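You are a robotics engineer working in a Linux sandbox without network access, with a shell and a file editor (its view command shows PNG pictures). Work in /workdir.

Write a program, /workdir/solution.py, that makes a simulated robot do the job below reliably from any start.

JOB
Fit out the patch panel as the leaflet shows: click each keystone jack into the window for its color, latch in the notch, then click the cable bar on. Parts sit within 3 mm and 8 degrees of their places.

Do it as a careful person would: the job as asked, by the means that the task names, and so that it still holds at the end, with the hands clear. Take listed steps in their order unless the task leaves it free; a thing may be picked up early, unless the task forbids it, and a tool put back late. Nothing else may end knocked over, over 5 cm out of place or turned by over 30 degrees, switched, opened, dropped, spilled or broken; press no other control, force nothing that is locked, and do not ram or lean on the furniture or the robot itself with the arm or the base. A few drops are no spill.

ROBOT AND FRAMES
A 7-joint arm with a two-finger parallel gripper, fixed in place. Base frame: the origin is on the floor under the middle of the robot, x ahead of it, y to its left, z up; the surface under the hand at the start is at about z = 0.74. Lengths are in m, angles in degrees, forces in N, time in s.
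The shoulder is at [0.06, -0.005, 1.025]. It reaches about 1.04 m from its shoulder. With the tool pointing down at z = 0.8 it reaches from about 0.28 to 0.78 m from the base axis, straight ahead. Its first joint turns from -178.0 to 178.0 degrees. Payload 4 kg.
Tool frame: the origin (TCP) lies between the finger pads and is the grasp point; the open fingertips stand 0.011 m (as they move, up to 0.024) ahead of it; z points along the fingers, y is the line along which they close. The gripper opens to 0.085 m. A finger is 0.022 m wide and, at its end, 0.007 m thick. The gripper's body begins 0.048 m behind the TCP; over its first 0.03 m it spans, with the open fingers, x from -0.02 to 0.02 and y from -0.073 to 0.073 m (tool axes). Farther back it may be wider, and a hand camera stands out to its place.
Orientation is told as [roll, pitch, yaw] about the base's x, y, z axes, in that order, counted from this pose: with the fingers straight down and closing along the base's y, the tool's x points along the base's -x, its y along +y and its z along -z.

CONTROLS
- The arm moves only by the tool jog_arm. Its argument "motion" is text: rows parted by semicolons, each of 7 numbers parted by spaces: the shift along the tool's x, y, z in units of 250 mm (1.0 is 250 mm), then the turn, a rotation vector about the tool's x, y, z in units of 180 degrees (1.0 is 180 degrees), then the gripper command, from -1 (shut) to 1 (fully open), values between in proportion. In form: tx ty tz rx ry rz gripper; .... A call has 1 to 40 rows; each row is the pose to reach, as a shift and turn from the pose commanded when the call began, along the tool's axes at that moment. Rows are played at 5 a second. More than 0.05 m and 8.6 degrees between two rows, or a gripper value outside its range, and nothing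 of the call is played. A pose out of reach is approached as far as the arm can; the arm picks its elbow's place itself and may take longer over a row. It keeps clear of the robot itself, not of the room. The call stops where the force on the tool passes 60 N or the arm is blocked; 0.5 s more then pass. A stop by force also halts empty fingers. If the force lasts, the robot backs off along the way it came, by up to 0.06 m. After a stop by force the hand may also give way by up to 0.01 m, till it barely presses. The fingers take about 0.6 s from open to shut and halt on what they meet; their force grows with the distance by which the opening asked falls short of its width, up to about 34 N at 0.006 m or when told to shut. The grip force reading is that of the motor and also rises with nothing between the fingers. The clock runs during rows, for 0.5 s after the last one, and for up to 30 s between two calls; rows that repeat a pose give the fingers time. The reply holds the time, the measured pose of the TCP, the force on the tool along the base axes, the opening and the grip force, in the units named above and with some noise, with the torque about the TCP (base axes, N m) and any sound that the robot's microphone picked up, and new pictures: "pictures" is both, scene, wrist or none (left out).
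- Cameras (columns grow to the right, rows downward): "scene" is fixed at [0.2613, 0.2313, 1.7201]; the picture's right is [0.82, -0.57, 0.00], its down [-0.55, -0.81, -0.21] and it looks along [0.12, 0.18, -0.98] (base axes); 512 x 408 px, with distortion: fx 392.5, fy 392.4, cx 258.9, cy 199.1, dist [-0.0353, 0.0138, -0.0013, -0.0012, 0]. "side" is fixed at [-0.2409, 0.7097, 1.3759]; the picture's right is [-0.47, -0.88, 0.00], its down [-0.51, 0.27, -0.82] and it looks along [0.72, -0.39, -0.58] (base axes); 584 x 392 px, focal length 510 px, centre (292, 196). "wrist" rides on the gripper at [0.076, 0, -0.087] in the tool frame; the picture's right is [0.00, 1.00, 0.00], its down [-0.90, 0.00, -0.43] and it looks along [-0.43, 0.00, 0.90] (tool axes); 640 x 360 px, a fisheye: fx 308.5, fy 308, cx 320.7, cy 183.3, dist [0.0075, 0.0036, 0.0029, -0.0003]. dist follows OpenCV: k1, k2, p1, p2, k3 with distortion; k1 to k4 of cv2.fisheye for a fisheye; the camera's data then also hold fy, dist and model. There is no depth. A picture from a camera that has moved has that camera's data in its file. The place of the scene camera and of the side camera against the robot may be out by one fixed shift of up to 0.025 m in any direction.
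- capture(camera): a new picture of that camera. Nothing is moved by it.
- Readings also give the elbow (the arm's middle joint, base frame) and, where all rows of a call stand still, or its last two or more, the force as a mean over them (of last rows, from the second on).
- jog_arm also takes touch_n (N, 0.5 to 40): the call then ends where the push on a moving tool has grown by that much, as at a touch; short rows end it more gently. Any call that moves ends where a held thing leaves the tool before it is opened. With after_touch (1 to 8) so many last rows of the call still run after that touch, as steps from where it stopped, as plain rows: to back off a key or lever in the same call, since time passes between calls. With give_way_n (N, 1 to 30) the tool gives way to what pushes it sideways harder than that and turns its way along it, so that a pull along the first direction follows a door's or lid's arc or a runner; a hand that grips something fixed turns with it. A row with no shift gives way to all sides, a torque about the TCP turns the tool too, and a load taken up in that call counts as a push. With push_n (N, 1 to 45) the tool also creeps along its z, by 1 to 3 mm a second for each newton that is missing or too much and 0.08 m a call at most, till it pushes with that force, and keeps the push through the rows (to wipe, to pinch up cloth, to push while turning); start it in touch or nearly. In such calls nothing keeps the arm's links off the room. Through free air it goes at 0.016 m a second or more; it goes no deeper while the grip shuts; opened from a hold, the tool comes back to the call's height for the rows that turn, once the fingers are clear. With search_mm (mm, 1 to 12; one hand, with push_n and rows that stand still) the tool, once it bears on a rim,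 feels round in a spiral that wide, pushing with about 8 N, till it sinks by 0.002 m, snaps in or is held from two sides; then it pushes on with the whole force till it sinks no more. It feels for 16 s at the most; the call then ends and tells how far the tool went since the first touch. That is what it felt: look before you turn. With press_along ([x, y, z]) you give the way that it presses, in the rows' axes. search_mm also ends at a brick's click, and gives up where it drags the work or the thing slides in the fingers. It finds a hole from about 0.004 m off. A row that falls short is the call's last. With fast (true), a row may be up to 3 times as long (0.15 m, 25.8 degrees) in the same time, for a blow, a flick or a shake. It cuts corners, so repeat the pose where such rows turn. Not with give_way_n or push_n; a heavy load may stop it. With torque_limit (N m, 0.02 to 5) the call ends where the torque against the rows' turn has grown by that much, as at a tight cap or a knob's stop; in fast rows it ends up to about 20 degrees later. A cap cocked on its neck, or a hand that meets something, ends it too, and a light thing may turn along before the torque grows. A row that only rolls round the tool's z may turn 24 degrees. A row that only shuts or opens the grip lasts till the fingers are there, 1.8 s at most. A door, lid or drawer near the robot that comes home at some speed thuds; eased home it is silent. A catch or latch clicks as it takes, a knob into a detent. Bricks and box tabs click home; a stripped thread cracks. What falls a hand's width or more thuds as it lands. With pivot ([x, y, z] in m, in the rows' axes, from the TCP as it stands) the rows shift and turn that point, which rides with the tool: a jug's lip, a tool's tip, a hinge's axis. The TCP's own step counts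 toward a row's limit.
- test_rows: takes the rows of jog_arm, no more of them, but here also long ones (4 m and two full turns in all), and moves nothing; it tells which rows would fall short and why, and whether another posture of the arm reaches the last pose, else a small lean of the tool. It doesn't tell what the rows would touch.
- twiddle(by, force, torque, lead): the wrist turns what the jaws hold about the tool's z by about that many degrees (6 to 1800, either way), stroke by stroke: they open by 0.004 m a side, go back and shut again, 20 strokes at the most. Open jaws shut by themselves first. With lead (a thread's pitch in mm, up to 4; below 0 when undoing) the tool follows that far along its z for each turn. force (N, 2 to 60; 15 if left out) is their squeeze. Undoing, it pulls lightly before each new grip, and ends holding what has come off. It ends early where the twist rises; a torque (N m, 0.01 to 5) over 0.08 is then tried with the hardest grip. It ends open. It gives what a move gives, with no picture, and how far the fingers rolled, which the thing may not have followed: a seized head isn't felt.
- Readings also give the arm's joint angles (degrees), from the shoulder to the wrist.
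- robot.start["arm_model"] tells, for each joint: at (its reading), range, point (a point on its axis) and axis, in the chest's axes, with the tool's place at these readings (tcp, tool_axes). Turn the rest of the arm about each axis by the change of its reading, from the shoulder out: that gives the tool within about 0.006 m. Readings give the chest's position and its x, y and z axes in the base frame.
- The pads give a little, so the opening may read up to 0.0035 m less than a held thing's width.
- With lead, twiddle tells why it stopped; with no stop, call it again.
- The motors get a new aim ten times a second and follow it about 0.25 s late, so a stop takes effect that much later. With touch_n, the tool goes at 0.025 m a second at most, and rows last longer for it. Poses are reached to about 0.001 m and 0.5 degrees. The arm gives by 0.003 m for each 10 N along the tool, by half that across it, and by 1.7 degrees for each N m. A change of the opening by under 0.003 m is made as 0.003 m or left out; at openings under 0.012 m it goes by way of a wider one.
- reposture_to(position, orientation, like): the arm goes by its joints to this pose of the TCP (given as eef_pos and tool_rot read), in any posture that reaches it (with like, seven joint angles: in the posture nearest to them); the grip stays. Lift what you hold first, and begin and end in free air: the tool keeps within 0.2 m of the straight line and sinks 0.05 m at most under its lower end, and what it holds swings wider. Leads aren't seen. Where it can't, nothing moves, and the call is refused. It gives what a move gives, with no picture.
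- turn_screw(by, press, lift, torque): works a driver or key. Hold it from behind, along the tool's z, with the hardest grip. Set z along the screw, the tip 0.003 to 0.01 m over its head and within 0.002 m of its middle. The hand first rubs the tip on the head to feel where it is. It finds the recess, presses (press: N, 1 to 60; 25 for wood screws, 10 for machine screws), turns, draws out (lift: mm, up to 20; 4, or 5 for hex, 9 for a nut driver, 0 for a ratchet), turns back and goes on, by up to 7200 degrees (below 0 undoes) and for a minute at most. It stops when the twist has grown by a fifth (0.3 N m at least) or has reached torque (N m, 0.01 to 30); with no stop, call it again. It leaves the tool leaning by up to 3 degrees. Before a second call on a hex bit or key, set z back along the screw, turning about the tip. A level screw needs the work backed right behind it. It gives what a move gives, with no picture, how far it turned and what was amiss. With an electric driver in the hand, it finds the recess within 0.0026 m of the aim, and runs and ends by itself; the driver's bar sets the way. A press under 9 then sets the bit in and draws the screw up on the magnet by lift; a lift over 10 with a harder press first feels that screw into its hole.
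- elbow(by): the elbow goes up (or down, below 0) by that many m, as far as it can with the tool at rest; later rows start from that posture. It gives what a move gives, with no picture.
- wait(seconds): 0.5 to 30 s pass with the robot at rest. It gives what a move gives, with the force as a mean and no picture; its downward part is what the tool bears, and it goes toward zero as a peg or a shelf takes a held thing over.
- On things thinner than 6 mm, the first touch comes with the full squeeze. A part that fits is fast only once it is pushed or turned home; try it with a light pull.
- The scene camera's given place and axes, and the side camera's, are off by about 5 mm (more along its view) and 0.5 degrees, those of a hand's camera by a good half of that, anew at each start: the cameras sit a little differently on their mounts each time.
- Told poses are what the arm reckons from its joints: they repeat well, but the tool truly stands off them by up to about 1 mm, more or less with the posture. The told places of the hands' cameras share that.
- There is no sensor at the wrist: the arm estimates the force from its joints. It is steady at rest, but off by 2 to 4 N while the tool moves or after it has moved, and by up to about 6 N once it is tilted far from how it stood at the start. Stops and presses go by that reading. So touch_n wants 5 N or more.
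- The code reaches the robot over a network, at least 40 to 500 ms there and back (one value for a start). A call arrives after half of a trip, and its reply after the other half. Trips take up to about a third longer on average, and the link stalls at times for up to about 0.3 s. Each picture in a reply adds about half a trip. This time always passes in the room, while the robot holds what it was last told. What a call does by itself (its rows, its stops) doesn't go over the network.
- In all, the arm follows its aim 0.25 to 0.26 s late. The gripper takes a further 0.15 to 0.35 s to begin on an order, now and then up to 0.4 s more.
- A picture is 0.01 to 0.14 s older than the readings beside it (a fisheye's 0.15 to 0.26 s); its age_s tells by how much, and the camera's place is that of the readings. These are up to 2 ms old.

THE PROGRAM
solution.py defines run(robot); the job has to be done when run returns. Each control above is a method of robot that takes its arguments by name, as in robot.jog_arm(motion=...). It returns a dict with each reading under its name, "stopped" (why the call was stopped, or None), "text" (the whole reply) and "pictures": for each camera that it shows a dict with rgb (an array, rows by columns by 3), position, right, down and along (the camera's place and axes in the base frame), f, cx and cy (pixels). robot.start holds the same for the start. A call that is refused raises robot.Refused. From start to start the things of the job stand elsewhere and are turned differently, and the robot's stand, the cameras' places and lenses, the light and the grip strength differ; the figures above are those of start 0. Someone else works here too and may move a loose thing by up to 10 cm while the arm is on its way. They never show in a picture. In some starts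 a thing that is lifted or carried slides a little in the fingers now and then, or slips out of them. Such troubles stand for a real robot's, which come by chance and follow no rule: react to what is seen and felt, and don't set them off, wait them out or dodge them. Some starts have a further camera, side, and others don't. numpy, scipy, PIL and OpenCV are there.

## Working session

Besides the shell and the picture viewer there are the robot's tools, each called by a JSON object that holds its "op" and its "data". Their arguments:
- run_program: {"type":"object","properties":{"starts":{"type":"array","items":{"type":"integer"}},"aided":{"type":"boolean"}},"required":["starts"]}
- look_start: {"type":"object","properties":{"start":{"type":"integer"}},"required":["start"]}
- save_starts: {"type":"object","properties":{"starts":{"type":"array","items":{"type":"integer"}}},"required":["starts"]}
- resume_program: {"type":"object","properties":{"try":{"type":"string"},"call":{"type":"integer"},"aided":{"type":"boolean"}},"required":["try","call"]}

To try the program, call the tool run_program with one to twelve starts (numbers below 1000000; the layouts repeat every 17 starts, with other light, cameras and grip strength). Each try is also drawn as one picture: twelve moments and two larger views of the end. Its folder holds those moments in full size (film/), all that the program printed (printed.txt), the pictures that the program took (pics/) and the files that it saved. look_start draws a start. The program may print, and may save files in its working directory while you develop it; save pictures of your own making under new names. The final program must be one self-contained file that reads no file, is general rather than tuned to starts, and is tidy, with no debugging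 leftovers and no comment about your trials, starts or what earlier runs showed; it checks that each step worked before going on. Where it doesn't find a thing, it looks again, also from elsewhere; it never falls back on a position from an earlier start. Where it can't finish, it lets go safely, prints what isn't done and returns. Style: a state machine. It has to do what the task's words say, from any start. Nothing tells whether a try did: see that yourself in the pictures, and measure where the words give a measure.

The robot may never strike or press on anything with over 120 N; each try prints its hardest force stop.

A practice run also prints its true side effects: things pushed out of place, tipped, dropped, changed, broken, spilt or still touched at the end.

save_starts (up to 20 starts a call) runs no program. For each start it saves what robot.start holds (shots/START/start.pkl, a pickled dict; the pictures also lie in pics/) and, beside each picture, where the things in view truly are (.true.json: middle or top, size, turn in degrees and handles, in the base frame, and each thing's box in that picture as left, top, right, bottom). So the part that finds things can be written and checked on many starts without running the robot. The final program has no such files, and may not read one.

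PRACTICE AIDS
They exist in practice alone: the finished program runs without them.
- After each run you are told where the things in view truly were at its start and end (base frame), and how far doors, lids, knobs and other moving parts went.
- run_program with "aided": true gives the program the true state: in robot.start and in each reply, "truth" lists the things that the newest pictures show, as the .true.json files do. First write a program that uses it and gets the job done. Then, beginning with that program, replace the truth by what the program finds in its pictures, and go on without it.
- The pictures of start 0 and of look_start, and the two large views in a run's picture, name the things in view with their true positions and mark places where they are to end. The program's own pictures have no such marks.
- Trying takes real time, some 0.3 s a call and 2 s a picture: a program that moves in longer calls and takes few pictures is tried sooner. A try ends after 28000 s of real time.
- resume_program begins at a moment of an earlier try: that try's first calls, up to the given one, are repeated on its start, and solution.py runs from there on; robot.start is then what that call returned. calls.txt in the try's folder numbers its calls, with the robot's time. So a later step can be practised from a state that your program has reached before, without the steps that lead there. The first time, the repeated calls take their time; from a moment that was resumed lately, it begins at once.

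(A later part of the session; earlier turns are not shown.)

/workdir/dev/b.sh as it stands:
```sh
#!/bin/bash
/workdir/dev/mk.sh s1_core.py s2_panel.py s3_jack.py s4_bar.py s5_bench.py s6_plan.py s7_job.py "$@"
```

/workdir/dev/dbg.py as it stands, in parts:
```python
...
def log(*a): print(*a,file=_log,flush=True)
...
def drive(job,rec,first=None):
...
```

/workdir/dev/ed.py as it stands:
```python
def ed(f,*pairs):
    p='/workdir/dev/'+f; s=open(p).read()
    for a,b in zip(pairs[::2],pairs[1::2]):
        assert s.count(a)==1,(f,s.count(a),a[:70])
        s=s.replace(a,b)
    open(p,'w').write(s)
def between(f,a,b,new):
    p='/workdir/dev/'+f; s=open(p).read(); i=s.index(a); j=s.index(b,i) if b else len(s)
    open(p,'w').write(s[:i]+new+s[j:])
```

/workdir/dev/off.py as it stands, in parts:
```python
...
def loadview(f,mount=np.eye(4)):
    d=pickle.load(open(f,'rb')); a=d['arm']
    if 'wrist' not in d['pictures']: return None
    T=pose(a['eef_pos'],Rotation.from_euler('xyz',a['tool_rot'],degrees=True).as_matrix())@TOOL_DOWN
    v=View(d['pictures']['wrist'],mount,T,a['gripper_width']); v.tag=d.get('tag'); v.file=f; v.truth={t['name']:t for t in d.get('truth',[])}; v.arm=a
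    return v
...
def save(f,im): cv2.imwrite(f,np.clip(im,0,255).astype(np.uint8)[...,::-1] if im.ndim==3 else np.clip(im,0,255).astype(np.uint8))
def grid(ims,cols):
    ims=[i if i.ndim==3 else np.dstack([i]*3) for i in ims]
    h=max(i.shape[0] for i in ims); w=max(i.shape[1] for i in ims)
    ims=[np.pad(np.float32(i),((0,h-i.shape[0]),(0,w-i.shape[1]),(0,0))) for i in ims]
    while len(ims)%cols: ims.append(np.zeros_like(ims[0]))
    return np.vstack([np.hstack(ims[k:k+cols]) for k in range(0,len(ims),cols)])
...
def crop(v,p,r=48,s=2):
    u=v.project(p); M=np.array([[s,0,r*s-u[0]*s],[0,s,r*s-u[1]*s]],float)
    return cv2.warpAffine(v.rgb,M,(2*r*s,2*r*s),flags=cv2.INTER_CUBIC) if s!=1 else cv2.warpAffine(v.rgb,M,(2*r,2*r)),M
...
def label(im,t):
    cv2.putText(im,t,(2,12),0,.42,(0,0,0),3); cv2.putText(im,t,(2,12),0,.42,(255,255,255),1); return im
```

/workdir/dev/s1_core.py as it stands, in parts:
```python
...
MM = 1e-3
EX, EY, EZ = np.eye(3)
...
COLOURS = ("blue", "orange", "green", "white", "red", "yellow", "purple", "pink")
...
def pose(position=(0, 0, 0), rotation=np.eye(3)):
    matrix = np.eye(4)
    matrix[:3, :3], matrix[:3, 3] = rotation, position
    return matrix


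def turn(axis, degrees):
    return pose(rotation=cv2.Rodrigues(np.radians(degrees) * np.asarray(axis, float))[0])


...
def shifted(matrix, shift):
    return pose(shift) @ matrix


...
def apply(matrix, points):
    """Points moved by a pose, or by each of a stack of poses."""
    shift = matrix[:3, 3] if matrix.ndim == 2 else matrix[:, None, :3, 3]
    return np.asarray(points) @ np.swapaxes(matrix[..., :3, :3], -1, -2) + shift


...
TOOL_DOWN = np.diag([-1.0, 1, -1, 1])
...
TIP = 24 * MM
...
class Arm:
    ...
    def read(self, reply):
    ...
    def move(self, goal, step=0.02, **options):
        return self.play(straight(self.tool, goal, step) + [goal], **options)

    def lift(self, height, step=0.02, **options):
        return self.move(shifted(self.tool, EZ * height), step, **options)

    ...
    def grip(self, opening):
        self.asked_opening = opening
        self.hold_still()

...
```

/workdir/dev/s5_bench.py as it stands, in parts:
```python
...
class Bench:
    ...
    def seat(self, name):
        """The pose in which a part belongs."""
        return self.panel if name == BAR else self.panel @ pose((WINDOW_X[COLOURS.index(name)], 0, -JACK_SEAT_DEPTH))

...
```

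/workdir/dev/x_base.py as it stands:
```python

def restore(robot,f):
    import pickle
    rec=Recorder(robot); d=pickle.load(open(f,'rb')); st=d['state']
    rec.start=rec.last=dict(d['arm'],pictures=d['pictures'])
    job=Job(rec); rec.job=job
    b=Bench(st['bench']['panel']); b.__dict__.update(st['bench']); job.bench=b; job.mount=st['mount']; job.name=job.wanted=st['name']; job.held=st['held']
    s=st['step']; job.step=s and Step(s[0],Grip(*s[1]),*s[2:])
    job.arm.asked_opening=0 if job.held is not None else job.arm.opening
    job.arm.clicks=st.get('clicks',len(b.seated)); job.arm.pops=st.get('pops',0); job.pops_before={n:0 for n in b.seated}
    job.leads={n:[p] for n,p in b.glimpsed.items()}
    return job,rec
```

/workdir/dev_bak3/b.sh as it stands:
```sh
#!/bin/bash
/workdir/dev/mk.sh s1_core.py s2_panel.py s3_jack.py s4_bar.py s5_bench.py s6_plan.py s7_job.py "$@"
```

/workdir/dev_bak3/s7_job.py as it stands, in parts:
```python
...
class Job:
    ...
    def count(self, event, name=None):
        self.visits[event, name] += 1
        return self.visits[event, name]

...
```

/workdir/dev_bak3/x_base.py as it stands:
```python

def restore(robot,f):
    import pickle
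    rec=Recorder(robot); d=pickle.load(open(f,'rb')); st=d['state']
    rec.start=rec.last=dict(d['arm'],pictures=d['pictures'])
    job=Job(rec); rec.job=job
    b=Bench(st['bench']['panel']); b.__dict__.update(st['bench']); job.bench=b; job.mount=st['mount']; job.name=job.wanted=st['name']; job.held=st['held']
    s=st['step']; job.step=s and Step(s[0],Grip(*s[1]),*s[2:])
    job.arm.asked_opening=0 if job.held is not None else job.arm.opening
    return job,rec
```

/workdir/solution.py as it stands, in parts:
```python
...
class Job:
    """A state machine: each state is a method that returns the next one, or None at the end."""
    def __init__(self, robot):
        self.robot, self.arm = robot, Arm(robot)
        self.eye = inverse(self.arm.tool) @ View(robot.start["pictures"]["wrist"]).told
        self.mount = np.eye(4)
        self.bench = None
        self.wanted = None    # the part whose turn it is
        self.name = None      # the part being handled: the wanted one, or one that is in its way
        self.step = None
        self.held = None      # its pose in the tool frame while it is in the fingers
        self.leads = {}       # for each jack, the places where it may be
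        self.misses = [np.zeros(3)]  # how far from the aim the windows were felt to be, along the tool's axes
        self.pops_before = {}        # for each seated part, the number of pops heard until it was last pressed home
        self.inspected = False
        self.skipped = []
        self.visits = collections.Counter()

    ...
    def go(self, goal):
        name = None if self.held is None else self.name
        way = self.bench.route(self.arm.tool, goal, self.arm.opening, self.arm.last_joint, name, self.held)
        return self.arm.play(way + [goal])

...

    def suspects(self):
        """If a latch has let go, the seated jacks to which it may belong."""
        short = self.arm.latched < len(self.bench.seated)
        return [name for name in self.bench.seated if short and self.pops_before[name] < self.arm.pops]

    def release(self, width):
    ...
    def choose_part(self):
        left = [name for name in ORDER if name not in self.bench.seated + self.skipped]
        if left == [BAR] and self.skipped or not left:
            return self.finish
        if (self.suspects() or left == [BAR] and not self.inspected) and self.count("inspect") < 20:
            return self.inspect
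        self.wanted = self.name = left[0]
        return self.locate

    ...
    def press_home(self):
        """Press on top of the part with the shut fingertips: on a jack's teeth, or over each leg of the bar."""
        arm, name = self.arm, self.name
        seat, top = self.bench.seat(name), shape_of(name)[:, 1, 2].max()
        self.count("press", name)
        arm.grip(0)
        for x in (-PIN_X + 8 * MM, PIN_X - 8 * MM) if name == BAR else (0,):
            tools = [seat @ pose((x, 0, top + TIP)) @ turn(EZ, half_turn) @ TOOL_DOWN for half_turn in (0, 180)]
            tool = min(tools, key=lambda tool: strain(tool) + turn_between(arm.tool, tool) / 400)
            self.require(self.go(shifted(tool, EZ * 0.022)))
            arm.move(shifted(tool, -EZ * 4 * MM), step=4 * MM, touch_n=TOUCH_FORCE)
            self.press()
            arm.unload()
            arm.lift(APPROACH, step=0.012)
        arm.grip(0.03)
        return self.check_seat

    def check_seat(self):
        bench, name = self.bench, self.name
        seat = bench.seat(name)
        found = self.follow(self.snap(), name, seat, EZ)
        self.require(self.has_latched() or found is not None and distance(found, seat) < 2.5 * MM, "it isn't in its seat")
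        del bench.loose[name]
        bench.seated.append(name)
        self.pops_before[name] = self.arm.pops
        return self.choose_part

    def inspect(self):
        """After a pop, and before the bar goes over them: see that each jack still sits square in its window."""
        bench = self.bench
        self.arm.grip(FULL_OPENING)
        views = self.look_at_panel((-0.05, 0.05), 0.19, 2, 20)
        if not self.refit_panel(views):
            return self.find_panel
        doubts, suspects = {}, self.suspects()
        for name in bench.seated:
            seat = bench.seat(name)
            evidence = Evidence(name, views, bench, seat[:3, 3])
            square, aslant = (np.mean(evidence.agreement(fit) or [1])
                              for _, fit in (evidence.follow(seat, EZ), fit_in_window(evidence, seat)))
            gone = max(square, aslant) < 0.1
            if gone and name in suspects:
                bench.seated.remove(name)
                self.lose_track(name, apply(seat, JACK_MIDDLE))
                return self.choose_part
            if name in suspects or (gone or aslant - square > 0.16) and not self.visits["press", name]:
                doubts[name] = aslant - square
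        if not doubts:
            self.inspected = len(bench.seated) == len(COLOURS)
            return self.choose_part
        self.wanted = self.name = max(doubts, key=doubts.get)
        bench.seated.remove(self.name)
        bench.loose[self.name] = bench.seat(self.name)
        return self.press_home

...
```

{"op": "resume_program", "data": {"try": "023_start17", "call": 174}}

```text
start 17: the program ran to its end; ended at 606 s after 101 calls; force stops 0; side effects: none; picture: runs/026_start17/film.png
truly, at the start (base frame, m): blue keystone middle [0.339, 0.318, 0.756], turned 96.0 degrees; orange keystone middle [0.201, 0.457, 0.756], turned 12.0 degrees; green keystone middle [0.643, 0.299, 0.756], turned 167.0 degrees; white keystone middle [0.249, 0.427, 0.756], turned 34.0 degrees; red keystone middle [0.308, 0.713, 0.751], turned 16.0 degrees; yellow keystone middle [0.606, 0.347, 0.756], turned 144.0 degrees; purple keystone middle [0.445, 0.58, 0.751], turned 65.0 degrees; pink keystone middle [0.558, 0.27, 0.756], turned 65.0 degrees; cable bar middle [0.566, 0.483, 0.752], turned -9.0 degrees; patch panel middle [0.396, 0.438, 0.759], turned -45.0 degrees; panel kit board middle [0.385, 0.428, 0.748], turned -45.0 degrees
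truly, at the end (base frame, m): blue keystone middle [0.338, 0.499, 0.766], turned -45.0 degrees; orange keystone middle [0.355, 0.482, 0.766], turned -45.0 degrees; green keystone middle [0.372, 0.465, 0.766], turned -45.0 degrees; white keystone middle [0.389, 0.448, 0.766], turned -45.0 degrees; red keystone middle [0.308, 0.713, 0.751], turned 16.0 degrees; yellow keystone middle [0.606, 0.347, 0.756], turned 144.0 degrees; purple keystone middle [0.445, 0.58, 0.751], turned 65.0 degrees; pink keystone middle [0.559, 0.27, 0.756], turned 65.0 degrees; cable bar middle [0.566, 0.483, 0.752], turned -9.0 degrees; patch panel middle [0.397, 0.439, 0.759], turned -45.0 degrees; panel kit board middle [0.386, 0.428, 0.748], turned -45.0 degrees; panel leaflet middle [0.69, 0.65, 0.873], turned -47.0 degrees
All parts are in their places, but only 3 of 4 were heard to latch.
calls 101 clock 605.6 cpu 19
```

```bash
cd /workdir; cut -c1-230 runs/026_start17/log.txt; grep -n "orange" runs/023_start17/log.txt | tail -5; python - <<'E'
import re
print(open('/workdir/runs/023_start17/printed.txt').read()[-600:])
E
ls runs/023_start17 | grep -v "^c0"
```

```text
check_seat green  call 0 clock 390 cpu 0
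      follow green [ 1.89 -0.87  0.07] mm [0.   0.   1.18] deg
      confirms green [0.48]
choose_part green  call 1 clock 390 cpu 0
inspect green  call 1 clock 390 cpu 0
      panel [ 1.09 -0.53  0.  ] mm [ 0.    0.   -0.09] deg agree 0.95
      follow blue [ 0.29 -0.1   0.2 ] mm [ 0.    0.   -1.77] deg
      window blue [ 0.44 -0.15  1.42] mm [-0.04  0.01 -2.06] deg [0.5  0.41 0.45] [0.41 0.33 0.34]
      follow orange [0.16 0.12 0.16] mm [ 0.    0.   -0.42] deg
      window orange [0.83 0.65 1.55] mm [ 1.65 -1.08 -0.27] deg [0.48 0.41 0.34 0.58] [0.36 0.35 0.33 0.6 ]
      follow green [ 0.29 -0.21  0.09] mm [ 0.    0.   -1.29] deg
      window green [ 0.23 -0.32  1.2 ] mm [-0.86  0.39 -2.15] deg [0.56 0.44 0.41 0.48] [0.46 0.37 0.32 0.44]
press_home blue  call 10 clock 408 cpu 5
   [13] {'touch_n': 6} [-84.25  -0.09  45.14] F [-1.9, -0.5, 1.8] w 0.0 stopped in row 8: the force on the tool changed by as much a []
   [14] {'push_n': 15} [-84.32   0.27  44.94] F [-3.78, -4.09, 12.9] w 0.0  []
   [15] {'push_n': 25} [-84.46   0.69  44.84] F [-5.51, -7.6, 23.44] w 0.0  []
   [16] {'push_n': 35} [-84.6    0.97  44.74] F [-6.27, -10.15, 33.28] w 0.0  []
   [17] {'push_n': 45} [-84.67   1.04  44.64] F [-8.24, -13.14, 43.63] w 0.0  []
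check_seat blue  call 20 clock 432 cpu 5
      follow blue [0.17 0.49 0.05] mm [0. 0. 1.] deg
      confirms blue [0.47]
choose_part blue  call 21 clock 432 cpu 5
inspect blue  call 21 clock 432 cpu 5
      panel [-0.42  0.2   0.  ] mm [0.   0.   0.02] deg agree 0.96
      follow orange [0.33 0.1  0.25] mm [0.   0.   0.09] deg
      window orange [0.81 0.15 1.4 ] mm [-0.03 -0.77  1.09] deg [0.52 0.45 0.41 0.51] [0.4  0.39 0.38 0.43]
      follow green [0.34 0.16 0.26] mm [ 0.    0.   -0.35] deg
      window green [0.66 0.1  1.18] mm [-0.33 -0.4   0.14] deg [0.48 0.35 0.45 0.38] [0.36 0.33 0.43 0.32]
      follow blue [-0.01  0.59  0.29] mm [0.   0.   2.36] deg
      window blue [-0.04 -0.05  1.23] mm [-1.23  1.37  2.89] deg [0.47 0.53 0.42] [0.43 0.36 0.38]
press_home orange  call 30 clock 452 cpu 9
   [33] {'touch_n': 6} [-59.86   0.67  45.04] F [-1.3, -1.5, 2.3] w 0.0 stopped in row 8: the force on the tool changed by as much a []
   [34] {'push_n': 15} [-59.86   0.81  44.84] F [-3.4, -4.72, 12.77] w 0.0  []
   [35] {'push_n': 25} [-59.86   0.95  44.74] F [-5.67, -8.21, 23.95] w 0.0  []
   [36] {'push_n': 35} [-59.79   1.02  44.64] F [-7.7, -11.26, 33.85] w 0.0  []
   [37] {'push_n': 45} [-59.86   1.1   44.64] F [-9.73, -14.29, 43.41] w 0.0  []
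check_seat orange  call 40 clock 476 cpu 9
      follow orange [-1.31  0.18 -0.03] mm [0.   0.   0.43] deg
      confirms orange [0.52]
choose_part orange  call 41 clock 476 cpu 9
locate white  call 41 clock 476 cpu 9
      confirms white [0.48 0.5  0.49]
plan white  call 48 clock 493 cpu 12
      step move move w 28 tilt 1/0 strain 0.0/0.0 [-90.83 -99.15  -1.62] -> [-75.78 -83.59  -2.8 ]
approach white  call 49 clock 493 cpu 14
      follow white [ 0.19  0.43 -0.22] mm [-0.56  0.09  0.01] deg
      confirms white [0.51]
pick white  call 52 clock 504 cpu 14
   [54] {'touch_n': 8} [ -94.03 -113.33   20.14] F [-1.4, 0.7, 1.0] w 0.0396  []
      width 28.8 [ 0.1  -0.03  0.  ] mm [0. 0. 0.] deg
carry white  call 55 clock 510 cpu 14
set_down white  call 57 clock 514 cpu 14
   [58] {'touch_n': 5} [-88.1  -90.7   21.34] F [-1.8, -1.4, 1.4] w 0.0288 stopped in row 5: the force on the tool changed by as much a []
locate white  call 60 clock 519 cpu 14
      confirms white [0.53 0.48 0.51]
plan white  call 67 clock 535 cpu 17
      step move stand w 17 tilt 45/45 strain 0.0/0.2 [-75.68 -82.4   -1.62] -> [-209.6     8.49  -11.  ]
approach white  call 68 clock 535 cpu 17
      follow white [-0.09  0.25  0.32] mm [-0.04 -0.    0.02] deg
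      confirms white [0.55]
pick white  call 72 clock 550 cpu 18
   [74] {'touch_n': 8} [-107.96 -102.8    16.14] F [-3.9, -2.9, -0.3] w 0.0284  []
      width 17.6 [-0.2   0.   -0.31] mm [0. 0. 0.] deg
carry white  call 75 clock 557 cpu 18
set_down white  call 77 clock 563 cpu 18
   [78] {'touch_n': 5} [-192.73   12.55   26.44] F [-1.4, -2.2, 6.2] w 0.0176  []
plan white  call 81 clock 570 cpu 18
      step seat seat w 17 tilt 0/0 strain 0.0/0.0 [-210.31    8.62  -10.95] -> [-12.  -0.  -8.]
approach white  call 82 clock 570 cpu 18
      follow white [0.65 1.19 0.06] mm [ 0.02 -0.01  0.01] deg
      confirms white [0.5]
pick white  call 85 clock 574 cpu 18
   [87] {'touch_n': 8} [-209.77    8.94   30.04] F [-1.8, -0.8, 1.0] w 0.0288  []
      width 17.6 [-0.47  0.    0.38] mm [0. 0. 0.] deg
carry white  call 88 clock 580 cpu 18
line_up white  call 90 clock 585 cpu 18
      panel [0.15 0.44 0.  ] mm [ 0.    0.   -0.04] deg agree 0.91
      follow white [-0.19  0.73 -0.55] mm [-0.    1.49 -0.  ] deg
      confirms white [0.41]
enter white  call 91 clock 585 cpu 19
   [92] {'touch_n': 6} [-11.29  -1.1   39.64] F [-1.7, 0.5, 1.3] w 0.0176 stopped in row 6: the force on the tool changed by as much a []
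   [93] {'push_n': 8, 'search_mm': 2} [-10.09  -2.02  34.74] F [-3.09, -3.03, 8.53] w 0.0176 stopped in row 5: it sank and bears again, or is held from t ['the tool went since the first touch: [0.0001, -0.0015, -0.0051]']
   [94] {'push_n': 15} [-10.3   -1.66  34.54] F [-3.04, -4.79, 13.3] w 0.0176  []
   [95] {'push_n': 25} [-10.66  -1.88  33.54] F [-5.71, -7.71, 23.09] w 0.0176  ['heard: snap']
check_seat white  call 98 clock 601 cpu 19
      follow white [ 1.05 -0.06  0.01] mm [0.   0.   0.61] deg
      confirms white [0.35]
choose_part white  call 99 clock 601 cpu 19
finish white  call 99 clock 601 cpu 19
84:check_seat orange  call 112 clock 250 cpu 21
85:      follow orange [ 1.84 -0.13  0.03] mm [0.   0.   0.44] deg
86:      confirms orange [0.5]
87:choose_part orange  call 113 clock 250 cpu 21
381:      follow orange [-0.68  0.91  0.  ] mm [ 0.    0.   -5.96] deg
pink: stopped in row 17: the held thing left the tool; the commanded pose is now the measured one
All eight jacks and the cable bar are clicked in.
calls 536 clock 1170.9 cpu 92

calls.txt
film
film.png
log.txt
pics
printed.txt
solution.py
```

```bash
cd /workdir; python - <<'E'
exec(open('/workdir/dev/off.py').read())
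ims=[]
for f in ['runs/023_start17/c0167.pkl','runs/023_start17/c0175.pkl','runs/026_start17/c0001.pkl']+sorted(glob.glob('runs/026_start17/c00*.pkl'))[1:4]:
    st=pickle.load(open(f,'rb'))['state']; v=loadview(f,st['mount']); P=st['bench']['panel']
    ims.append(label(np.uint8(crop(v,apply(P,(-.06,0,.01)),90,2)[0].clip(0,255)).copy(),f[5:]))
save('/tmp/o.png',grid(ims,3))
E
```

```text
(no output)
```

View /tmp/o.png

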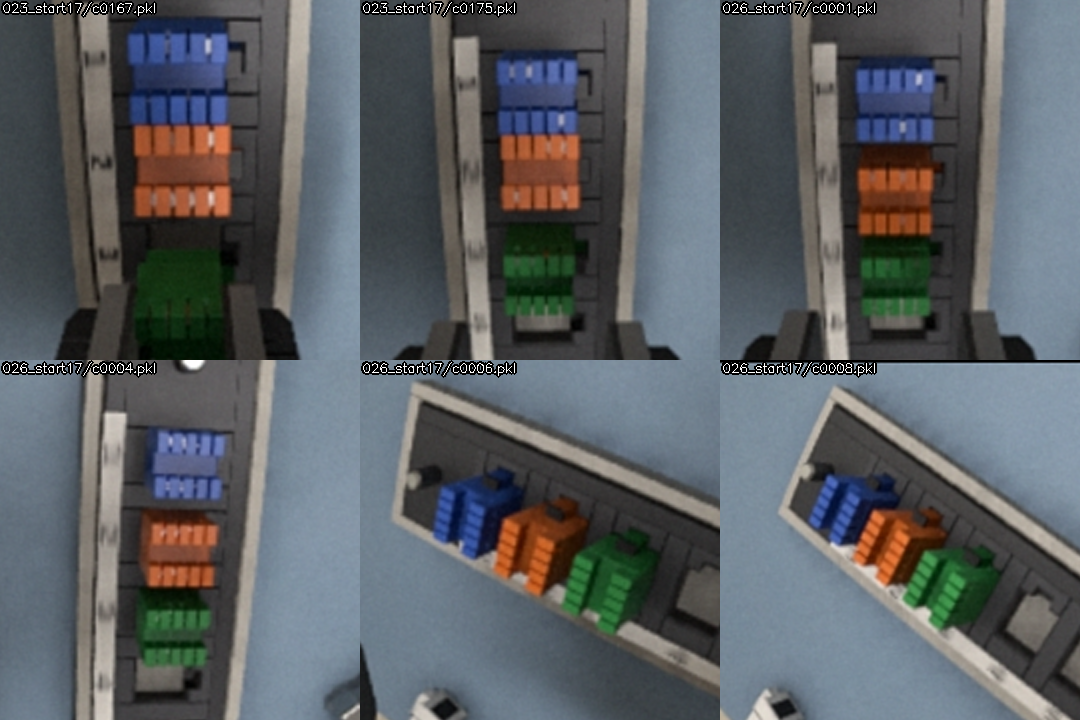

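```bash
cd /workdir; cat > dev/x_pop.py <<'E'

def shove(job,rec,name,d):
    arm,b=job.arm,job.bench; seat=b.seat(name); d=np.array(d,float)
    arm.grip(0)
    back=np.abs(d)@(0.022,0.020,0)
    tools=[seat@pose(np.r_[-d[:2]*back,0.0283-0.006+TIP])@turn(EZ,h)@TOOL_DOWN for h in (0,180)]
    tool=min(tools,key=strain)
    job.go(shifted(tool,EZ*.03)); arm.move(tool,step=.005,touch_n=6); p=arm.pops
    for k in range(2,16):
        arm.move(shifted(tool,b.panel[:3,:3]@d*k*1.5*MM),step=.002)
        log('shove',k,rec.last['ft_force'])
        if arm.pops>p: break
    arm.move(tool,step=.004); arm.lift(.06)
def run(robot):
    job,rec=restore(robot,'/workdir/runs/023_start17/c0175.pkl'); job.arm.clicks=3
    global ORDER
    ORDER=COLOURS[:3]
    job.check_seat()
    for name,d in (('green',(-1,0,0)),('orange',(0,1,0)),('blue',(1,0,0)),('orange',(0,-1,0))):
        shove(job,rec,name,d); log('=== shoved',name,d,job.arm.clicks,job.arm.pops)
        j=Job.__new__(Job); j.__dict__.update(job.__dict__); j.visits=collections.Counter(); rec.job=j
        drive(j,rec,'choose_part'); log('=== after',job.arm.clicks,job.arm.pops)
E
dev/b.sh dbg.py x_base.py x_pop.py
```

```text
(no output)
```

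{"op": "resume_program", "data": {"try": "023_start17", "call": 174}}

```text
start 17: the program ran to its end; ended at 517 s after 69 calls; force stops 2, the hardest at 64 N; side effects: none; picture: runs/027_start17/film.png
truly, at the start (base frame, m): blue keystone middle [0.339, 0.318, 0.756], turned 96.0 degrees; orange keystone middle [0.201, 0.457, 0.756], turned 12.0 degrees; green keystone middle [0.643, 0.299, 0.756], turned 167.0 degrees; white keystone middle [0.249, 0.427, 0.756], turned 34.0 degrees; red keystone middle [0.308, 0.713, 0.751], turned 16.0 degrees; yellow keystone middle [0.606, 0.347, 0.756], turned 144.0 degrees; purple keystone middle [0.445, 0.58, 0.751], turned 65.0 degrees; pink keystone middle [0.558, 0.27, 0.756], turned 65.0 degrees; cable bar middle [0.566, 0.483, 0.752], turned -9.0 degrees; patch panel middle [0.396, 0.438, 0.759], turned -45.0 degrees; panel kit board middle [0.385, 0.428, 0.748], turned -45.0 degrees
truly, at the end (base frame, m): blue keystone middle [0.331, 0.492, 0.773], turned -43.0 degrees; orange keystone middle [0.348, 0.475, 0.772], turned -43.0 degrees; green keystone middle [0.366, 0.459, 0.772], turned -43.0 degrees; white keystone middle [0.249, 0.427, 0.756], turned 34.0 degrees; red keystone middle [0.308, 0.713, 0.751], turned 16.0 degrees; yellow keystone middle [0.606, 0.347, 0.756], turned 144.0 degrees; purple keystone middle [0.445, 0.58, 0.751], turned 65.0 degrees; pink keystone middle [0.558, 0.27, 0.756], turned 65.0 degrees; cable bar middle [0.566, 0.483, 0.752], turned -9.0 degrees; patch panel middle [0.39, 0.432, 0.765], turned -43.0 degrees; panel kit board middle [0.385, 0.428, 0.748], turned -45.0 degrees; panel leaflet middle [0.69, 0.65, 0.873], turned -47.0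 degrees
All parts are in their places, but only 2 of 3 were heard to latch.
calls 16 clock 417.8 cpu 0
All parts are in their places, but only 2 of 3 were heard to latch.
calls 37 clock 458.1 cpu 0
All parts are in their places, but only 1 of 3 were heard to latch.
calls 48 clock 477.3 cpu 0
All parts are in their places, but only 1 of 3 were heard to latch.
calls 69 clock 517.2 cpu 0
```

```bash
cd /workdir; cut -c1-200 runs/027_start17/log.txt
```

```text
      follow green [ 1.89 -0.87  0.07] mm [0.   0.   1.18] deg
      confirms green [0.48]
   [4] {'touch_n': 6} [-14.22   0.38  37.64] F [-1.1, -2.2, 0.7] w 0.0  []
shove 2 [1.6, -2.9, 0.9]
shove 3 [1.4, -3.3, 3.1]
shove 4 [2.4, -8.1, 5.1]
shove 5 [6.4, -11.1, 7.0]
shove 6 [11.3, -17.0, 9.0]
shove 7 [15.7, -21.4, 9.9]
shove 8 [21.1, -29.2, 10.8]
   [12] {} [-20.16   0.66  39.54] F [-1.1, -0.8, 0.7] w 0.0 stopped in row 6: the arm was blocked; the commanded pose is ['heard: pop']
shove 9 [-1.1, -0.8, 0.7]
=== shoved green (-1, 0, 0) 3 1
choose_part green  call 14 clock 414 cpu 0
finish green  call 14 clock 414 cpu 0
=== after 3 1
   [19] {'touch_n': 6} [-59.91 -19.67  38.94] F [-3.3, -0.6, 3.2] w 0.0  []
shove 2 [-3.3, -4.1, 3.9]
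shove 3 [-5.3, -5.7, 7.9]
shove 4 [-8.6, -8.1, 10.8]
shove 5 [-14.1, -13.0, 13.3]
shove 6 [-18.2, -18.0, 18.5]
shove 7 [-24.3, -23.0, 23.2]
shove 8 [-26.8, -21.1, 25.9]
shove 9 [-32.7, -21.9, 28.1]
   [28] {} [-60.05 -15.29  39.64] F [-3.7, -5.2, 3.6] w 0.0 stopped in row 6: the arm was blocked (hand on something out []
shove 10 [-3.7, -5.2, 3.6]
shove 11 [-15.2, -18.9, 14.9]
shove 12 [-0.5, -1.7, 28.9]
shove 13 [-6.3, -11.7, 50.4]
   [32] {} [-60.96  -4.04  50.54] F [-4.3, -3.8, 8.5] w 0.0028 stopped in row 4: the force on the tool passed its limit at  []
shove 14 [-4.3, -3.8, 8.5]
shove 15 [-8.9, -13.1, 25.2]
   [34] {} [-61.25 -11.68  45.24] F [-4.0, -4.0, 6.0] w 0.0024 stopped in row 6: the force on the tool passed its limit at  []
=== shoved orange (0, 1, 0) 3 1
choose_part green  call 35 clock 454 cpu 0
finish green  call 35 clock 454 cpu 0
=== after 3 1
   [40] {'touch_n': 6} [-105.57    0.02   40.24] F [-1.2, -2.0, 3.3] w 0.0  []
shove 2 [-4.1, -1.8, 7.3]
shove 3 [-5.1, 2.7, 8.1]
shove 4 [-5.5, 5.3, 8.5]
   [44] {} [-99.56   0.93  39.94] F [-7.4, 7.2, 12.2] w 0.0  ['heard: pop']
shove 5 [-7.4, 7.2, 12.2]
=== shoved blue (1, 0, 0) 3 2
choose_part green  call 46 clock 473 cpu 0
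finish green  call 46 clock 473 cpu 0
=== after 3 2
   [51] {'touch_n': 6} [-59.95  20.99  41.24] F [-2.4, -1.7, 5.4] w 0.0  []
shove 2 [0.2, 1.5, 8.6]
shove 3 [4.9, 5.4, 9.2]
shove 4 [7.4, 9.5, 13.4]
shove 5 [12.3, 12.3, 16.9]
shove 6 [14.8, 16.5, 21.2]
shove 7 [16.4, 18.2, 25.5]
shove 8 [20.1, 19.8, 30.5]
   [59] {} [-60.38  10.81  43.04] F [-1.3, -0.3, 2.2] w 0.0 stopped in row 5: the arm was blocked (hand on something out []
shove 9 [-1.3, -0.3, 2.2]
shove 10 [3.4, 3.3, 6.8]
shove 11 [7.1, 7.9, 11.3]
shove 12 [8.2, 10.8, 17.6]
shove 13 [11.5, 14.8, 28.0]
shove 14 [14.7, 19.8, 37.2]
   [65] {} [-60.53   2.18  46.54] F [-1.6, 0.0, 1.0] w 0.0 stopped in row 6: the arm was blocked (hand on something out []
shove 15 [-1.6, 0.0, 1.0]
=== shoved orange (0, -1, 0) 3 2
choose_part green  call 67 clock 513 cpu 0
finish green  call 67 clock 513 cpu 0
=== after 3 2
```

View /workdir/runs/027_start17/film.png

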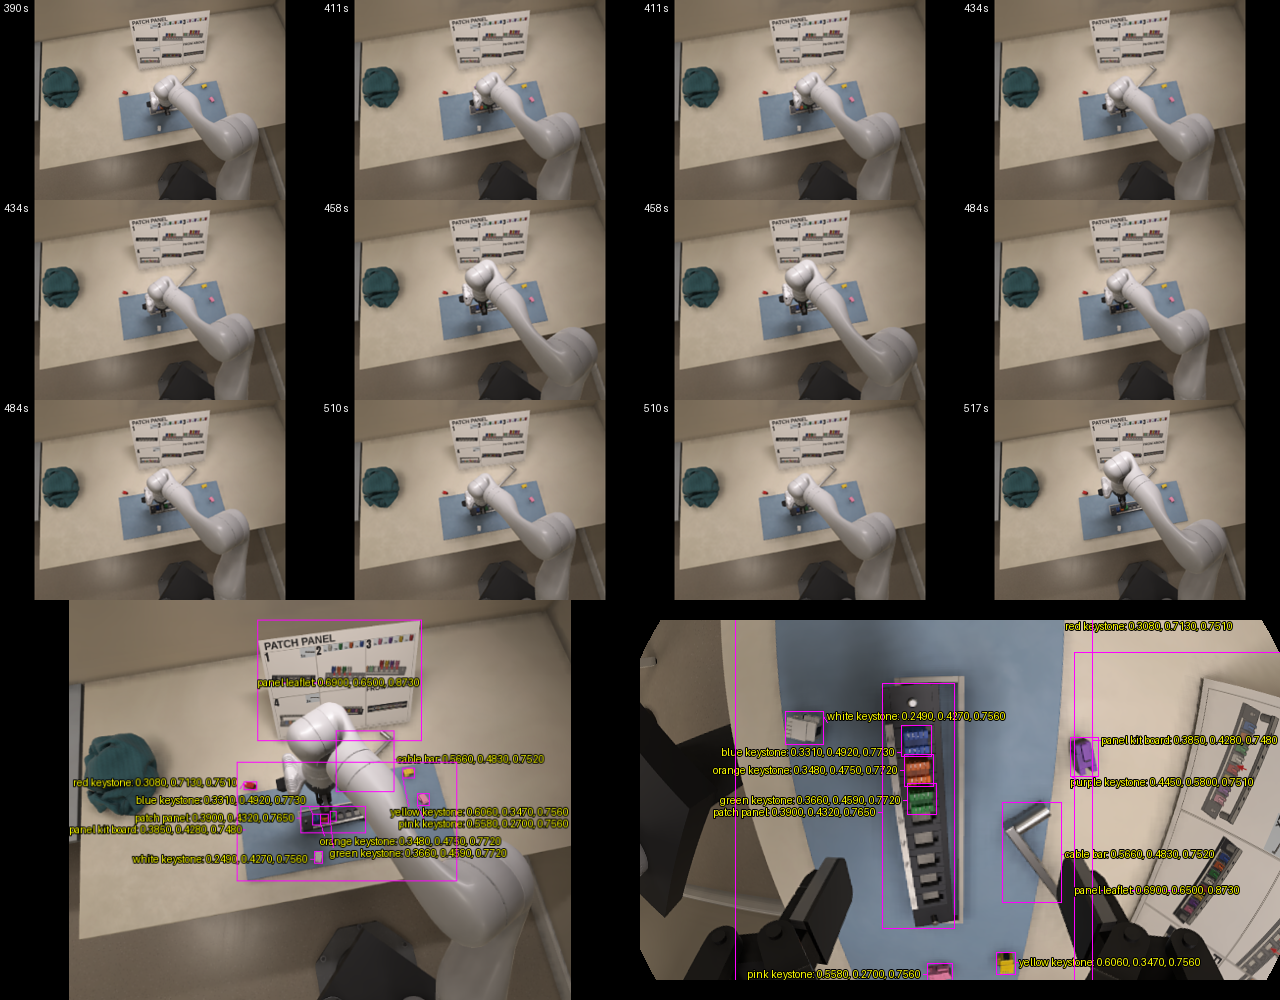

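```bash
cd /workdir; python - <<'E'
exec(open('/workdir/dev/ed.py').read())
between('x_pop.py','def run(robot):',None,'''def run(robot):
    job,rec=restore(robot,'/workdir/runs/023_start17/c0175.pkl'); job.arm.clicks=3
    job.check_seat()
    _l=Job.locate
    def loc(s): return None if s.name=='white' else _l(s)
    Job.locate=loc
    for name,d in (('blue',(1,0,0)),('green',(-1,0,0)),('blue',(1,0,0))):
        shove(job,rec,name,d); log('=== shoved',name,d,job.arm.clicks,job.arm.pops)
        j=Job.__new__(Job); j.__dict__.update(job.__dict__); j.visits=collections.Counter(); rec.job=j
        drive(j,rec,'choose_part'); log('=== after',job.arm.clicks,job.arm.pops)
''')
ed('x_pop.py','''        if arm.pops>p: break
''','''        if arm.pops>p:
            arm.move(shifted(tool,b.panel[:3,:3]@d*(k+2)*1.5*MM),step=.002); break
''')
E
dev/b.sh dbg.py x_base.py x_pop.py
```

```text
(no output)
```

{"op": "resume_program", "data": {"try": "023_start17", "call": 174}}

```text
start 17: the program ran to its end; ended at 564 s after 87 calls; force stops 0; side effects: none; picture: runs/028_start17/film.png
truly, at the start (base frame, m): blue keystone middle [0.339, 0.318, 0.756], turned 96.0 degrees; orange keystone middle [0.201, 0.457, 0.756], turned 12.0 degrees; green keystone middle [0.643, 0.299, 0.756], turned 167.0 degrees; white keystone middle [0.249, 0.427, 0.756], turned 34.0 degrees; red keystone middle [0.308, 0.713, 0.751], turned 16.0 degrees; yellow keystone middle [0.606, 0.347, 0.756], turned 144.0 degrees; purple keystone middle [0.445, 0.58, 0.751], turned 65.0 degrees; pink keystone middle [0.558, 0.27, 0.756], turned 65.0 degrees; cable bar middle [0.566, 0.483, 0.752], turned -9.0 degrees; patch panel middle [0.396, 0.438, 0.759], turned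 -45.0 degrees; panel kit board middle [0.385, 0.428, 0.748], turned -45.0 degrees
truly, at the end (base frame, m): blue keystone middle [0.338, 0.498, 0.766], turned -46.0 degrees; orange keystone middle [0.355, 0.482, 0.766], turned -45.0 degrees; green keystone middle [0.372, 0.465, 0.766], turned -45.0 degrees; white keystone middle [0.249, 0.427, 0.756], turned 34.0 degrees; red keystone middle [0.308, 0.713, 0.751], turned 16.0 degrees; yellow keystone middle [0.606, 0.347, 0.756], turned 144.0 degrees; purple keystone middle [0.445, 0.58, 0.751], turned 65.0 degrees; pink keystone middle [0.559, 0.27, 0.756], turned 65.0 degrees; cable bar middle [0.566, 0.483, 0.752], turned -9.0 degrees; patch panel middle [0.397, 0.438, 0.759], turned -45.0 degrees; panel kit board middle [0.385, 0.428, 0.748], turned -45.0 degrees; panel leaflet middle [0.69, 0.65, 0.873], turned -47.0 degrees
calls 28 clock 445.8 cpu 5
calls 60 clock 509.7 cpu 5
calls 87 clock 563.8 cpu 4
```

```bash
cd /workdir; grep -v "^shove\|choose_part" runs/028_start17/log.txt | cut -c1-170
```

```text
      follow green [ 1.89 -0.87  0.07] mm [0.   0.   1.18] deg
      confirms green [0.48]
   [4] {'touch_n': 6} [-106.     -1.11   37.84] F [-0.6, -1.7, 0.4] w 0.0  []
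   [8] {} [-99.07   0.44  38.24] F [-5.1, 3.7, 0.5] w 0.0  ['heard: pop']
=== shoved blue (1, 0, 0) 3 1
inspect green  call 11 clock 407 cpu 0
      panel [ 1.06 -1.03  0.  ] mm [ 0.    0.   -0.03] deg agree 0.89
      follow blue [ 0.48 -0.08  0.03] mm [0.   0.   0.22] deg
      window blue [-0.45  0.02  3.97] mm [ 1.12 13.09 -0.1 ] deg [0.49 0.62 0.45] [0.23 0.44 0.33]
      follow orange [ 0.48 -0.3   0.21] mm [0.   0.   0.21] deg
      window orange [ 2.32 -0.19  1.54] mm [ 0.17 -3.43  2.66] deg [0.48 0.5  0.41 0.39] [0.24 0.47 0.37 0.4 ]
      follow green [ 0.54 -0.23  0.26] mm [0.   0.   0.37] deg
      window green [ 0.63 -0.33  1.22] mm [-0.33 -0.14  0.38] deg [0.47 0.44 0.38 0.35] [0.29 0.42 0.33 0.32]
press_home blue  call 20 clock 427 cpu 4
   [23] {'touch_n': 6} [-84.22  -0.35  46.34] F [0.2, -1.2, 2.0] w 0.0 stopped in row 7: the force on the tool changed by as much a []
   [24] {'push_n': 15} [-84.57   0.57  44.94] F [-2.55, -2.18, 12.43] w 0.0  ['heard: snap']
check_seat blue  call 27 clock 446 cpu 4
      follow blue [-0.21  0.38 -0.01] mm [0.   0.   3.46] deg
      confirms blue [0.41]
locate white  call 28 clock 446 cpu 5
=== after 4 1
   [32] {'touch_n': 6} [-14.29  -0.44  37.74] F [-3.1, 0.2, 0.0] w 0.0  []
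   [37] {} [-21.85   0.62  38.64] F [7.3, -8.1, 1.9] w 0.0  ['heard: pop']
=== shoved green (-1, 0, 0) 4 2
inspect green  call 40 clock 470 cpu 0
      panel [-0.9   0.39  0.  ] mm [ 0.    0.   -0.04] deg agree 0.96
      follow orange [0.24 0.02 0.11] mm [0.   0.   0.06] deg
      window orange [1.55 0.68 1.95] mm [ 1.38 -2.46 -0.21] deg [0.48 0.44 0.38 0.53] [0.44 0.37 0.32 0.46]
      follow green [-0.07 -0.45  0.22] mm [0.   0.   0.79] deg
      window green [0.11 0.01 2.67] mm [-0.25  0.17 -0.33] deg [0.45 0.43 0.42 0.55] [0.38 0.28 0.28 0.34]
      follow blue [-0.02 -0.19  0.32] mm [ 0.    0.   -2.12] deg
      window blue [ 0.38 -0.01  1.38] mm [ 0.17 -0.29 -2.16] deg [0.47 0.4  0.44] [0.42 0.32 0.36]
press_home green  call 49 clock 486 cpu 4
   [52] {'touch_n': 6} [-35.44   0.28  46.04] F [-1.9, -0.1, 0.9] w 0.0 stopped in row 7: the force on the tool changed by as much a []
   [53] {'push_n': 15} [-35.59   1.84  45.84] F [-2.3, -3.73, 12.42] w 0.0  []
   [54] {'push_n': 25} [-35.59   2.26  45.74] F [-4.06, -6.87, 23.76] w 0.0  []
   [55] {'push_n': 35} [-35.59   2.4   45.54] F [-5.97, -10.09, 33.58] w 0.0  []
   [56] {'push_n': 45} [-35.66   2.33  45.34] F [-7.08, -12.64, 43.28] w 0.0  []
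   [57] {} [-35.23   1.2   44.64] F [-3.0, -4.8, 13.5] w 0.0  ['heard: snap']
check_seat green  call 59 clock 510 cpu 4
      follow green [0.47 0.31 0.03] mm [0.   0.   0.16] deg
      confirms green [0.43]
locate white  call 60 clock 510 cpu 5
=== after 5 2
   [63] {'touch_n': 6} [-105.59   -0.03   38.34] F [-3.0, -0.2, 1.5] w 0.0  []
   [67] {} [-99.01   0.05  38.14] F [-5.7, 5.4, 0.7] w 0.0  ['heard: pop']
=== shoved blue (1, 0, 0) 5 3
inspect green  call 70 clock 526 cpu 0
      panel [0.73 0.11 0.  ] mm [0.  0.  0.1] deg agree 0.96
      follow orange [0.45 0.02 0.29] mm [0.   0.   1.25] deg
      window orange [2.31 0.32 1.71] mm [ 0.91 -3.13  2.6 ] deg [0.49 0.51 0.38 0.44] [0.23 0.45 0.33 0.42]
      follow blue [0.65 0.15 0.05] mm [0.   0.   0.15] deg
      window blue [-0.17  0.44  4.28] mm [ 1.87 13.06 -0.15] deg [0.47 0.64 0.41] [0.16 0.47 0.26]
      follow green [ 0.28 -0.1   0.25] mm [ 0.    0.   -0.12] deg
      window green [ 1.55 -0.12  1.59] mm [-0.32 -2.14  0.57] deg [0.49 0.46 0.4  0.36] [0.28 0.46 0.4  0.3 ]
press_home blue  call 79 clock 546 cpu 4
   [82] {'touch_n': 6} [-83.69   1.01  46.24] F [-1.6, -2.1, 2.0] w 0.0 stopped in row 8: the force on the tool changed by as much a []
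   [83] {'push_n': 15} [-83.62   1.5   44.94] F [-2.52, -4.37, 12.33] w 0.0  ['heard: snap']
check_seat blue  call 86 clock 564 cpu 4
      follow blue [-0.01  0.21  0.06] mm [ 0.    0.   -0.75] deg
      confirms blue [0.43]
locate white  call 87 clock 564 cpu 4
=== after 6 3
```

```bash
cd /workdir; cat > /tmp/e3.py <<'E'
exec(open('/workdir/dev/ed.py').read())
ed('s7_job.py','''        self.pops_before = {}        # for each seated part, the number of pops heard until it was last pressed home
''','',
'''    def suspects(self):
        """If a latch has let go, the seated jacks to which it may belong."""
        short = self.arm.latched < len(self.bench.seated)
        return [name for name in self.bench.seated if short and self.pops_before[name] < self.arm.pops]
''','''    def presses(self, name):
        """How often a part was pressed with the fingertips since the last pop."""
        return self.visits["press", (name, self.arm.pops)]

    def suspects(self):
        """While a latch is missing, the seated jacks that are still worth pressing."""
        short = self.arm.latched < len(self.bench.seated)
        return [name for name in self.bench.seated if short and self.presses(name) < 2]
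''','''        self.count("press", name)
''','''        self.count("press", (name, arm.pops))
''','''        self.pops_before[name] = self.arm.pops
''','','''and not self.visits["press", name]:
                doubts[name] = aslant - square
''','''and not self.presses(name):
                doubts[name] = aslant - square - 0.1 * self.presses(name)
''','''self.count("inspect") < 20''','''self.count("inspect") < 25''',
'''"""After a pop, and before the bar goes over them: see that each jack still sits square in its window."""''',
'''"""When a latch is missing, and before the bar goes over them: see that each jack sits square in its window."""''')
ed('x_base.py',"; job.pops_before={n:0 for n in b.seated}","")
E
python /tmp/e3.py; dev/b.sh dbg.py; grep -n "presses\|pops" dev/s7_job.py
```

```text
110:    def presses(self, name):
112:        return self.visits["press", (name, self.arm.pops)]
117:        return [name for name in self.bench.seated if short and self.presses(name) < 2]
386:        self.count("press", (name, arm.pops))
426:            if name in suspects or (gone or aslant - square > 0.16) and not self.presses(name):
427:                doubts[name] = aslant - square - 0.1 * self.presses(name)
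```

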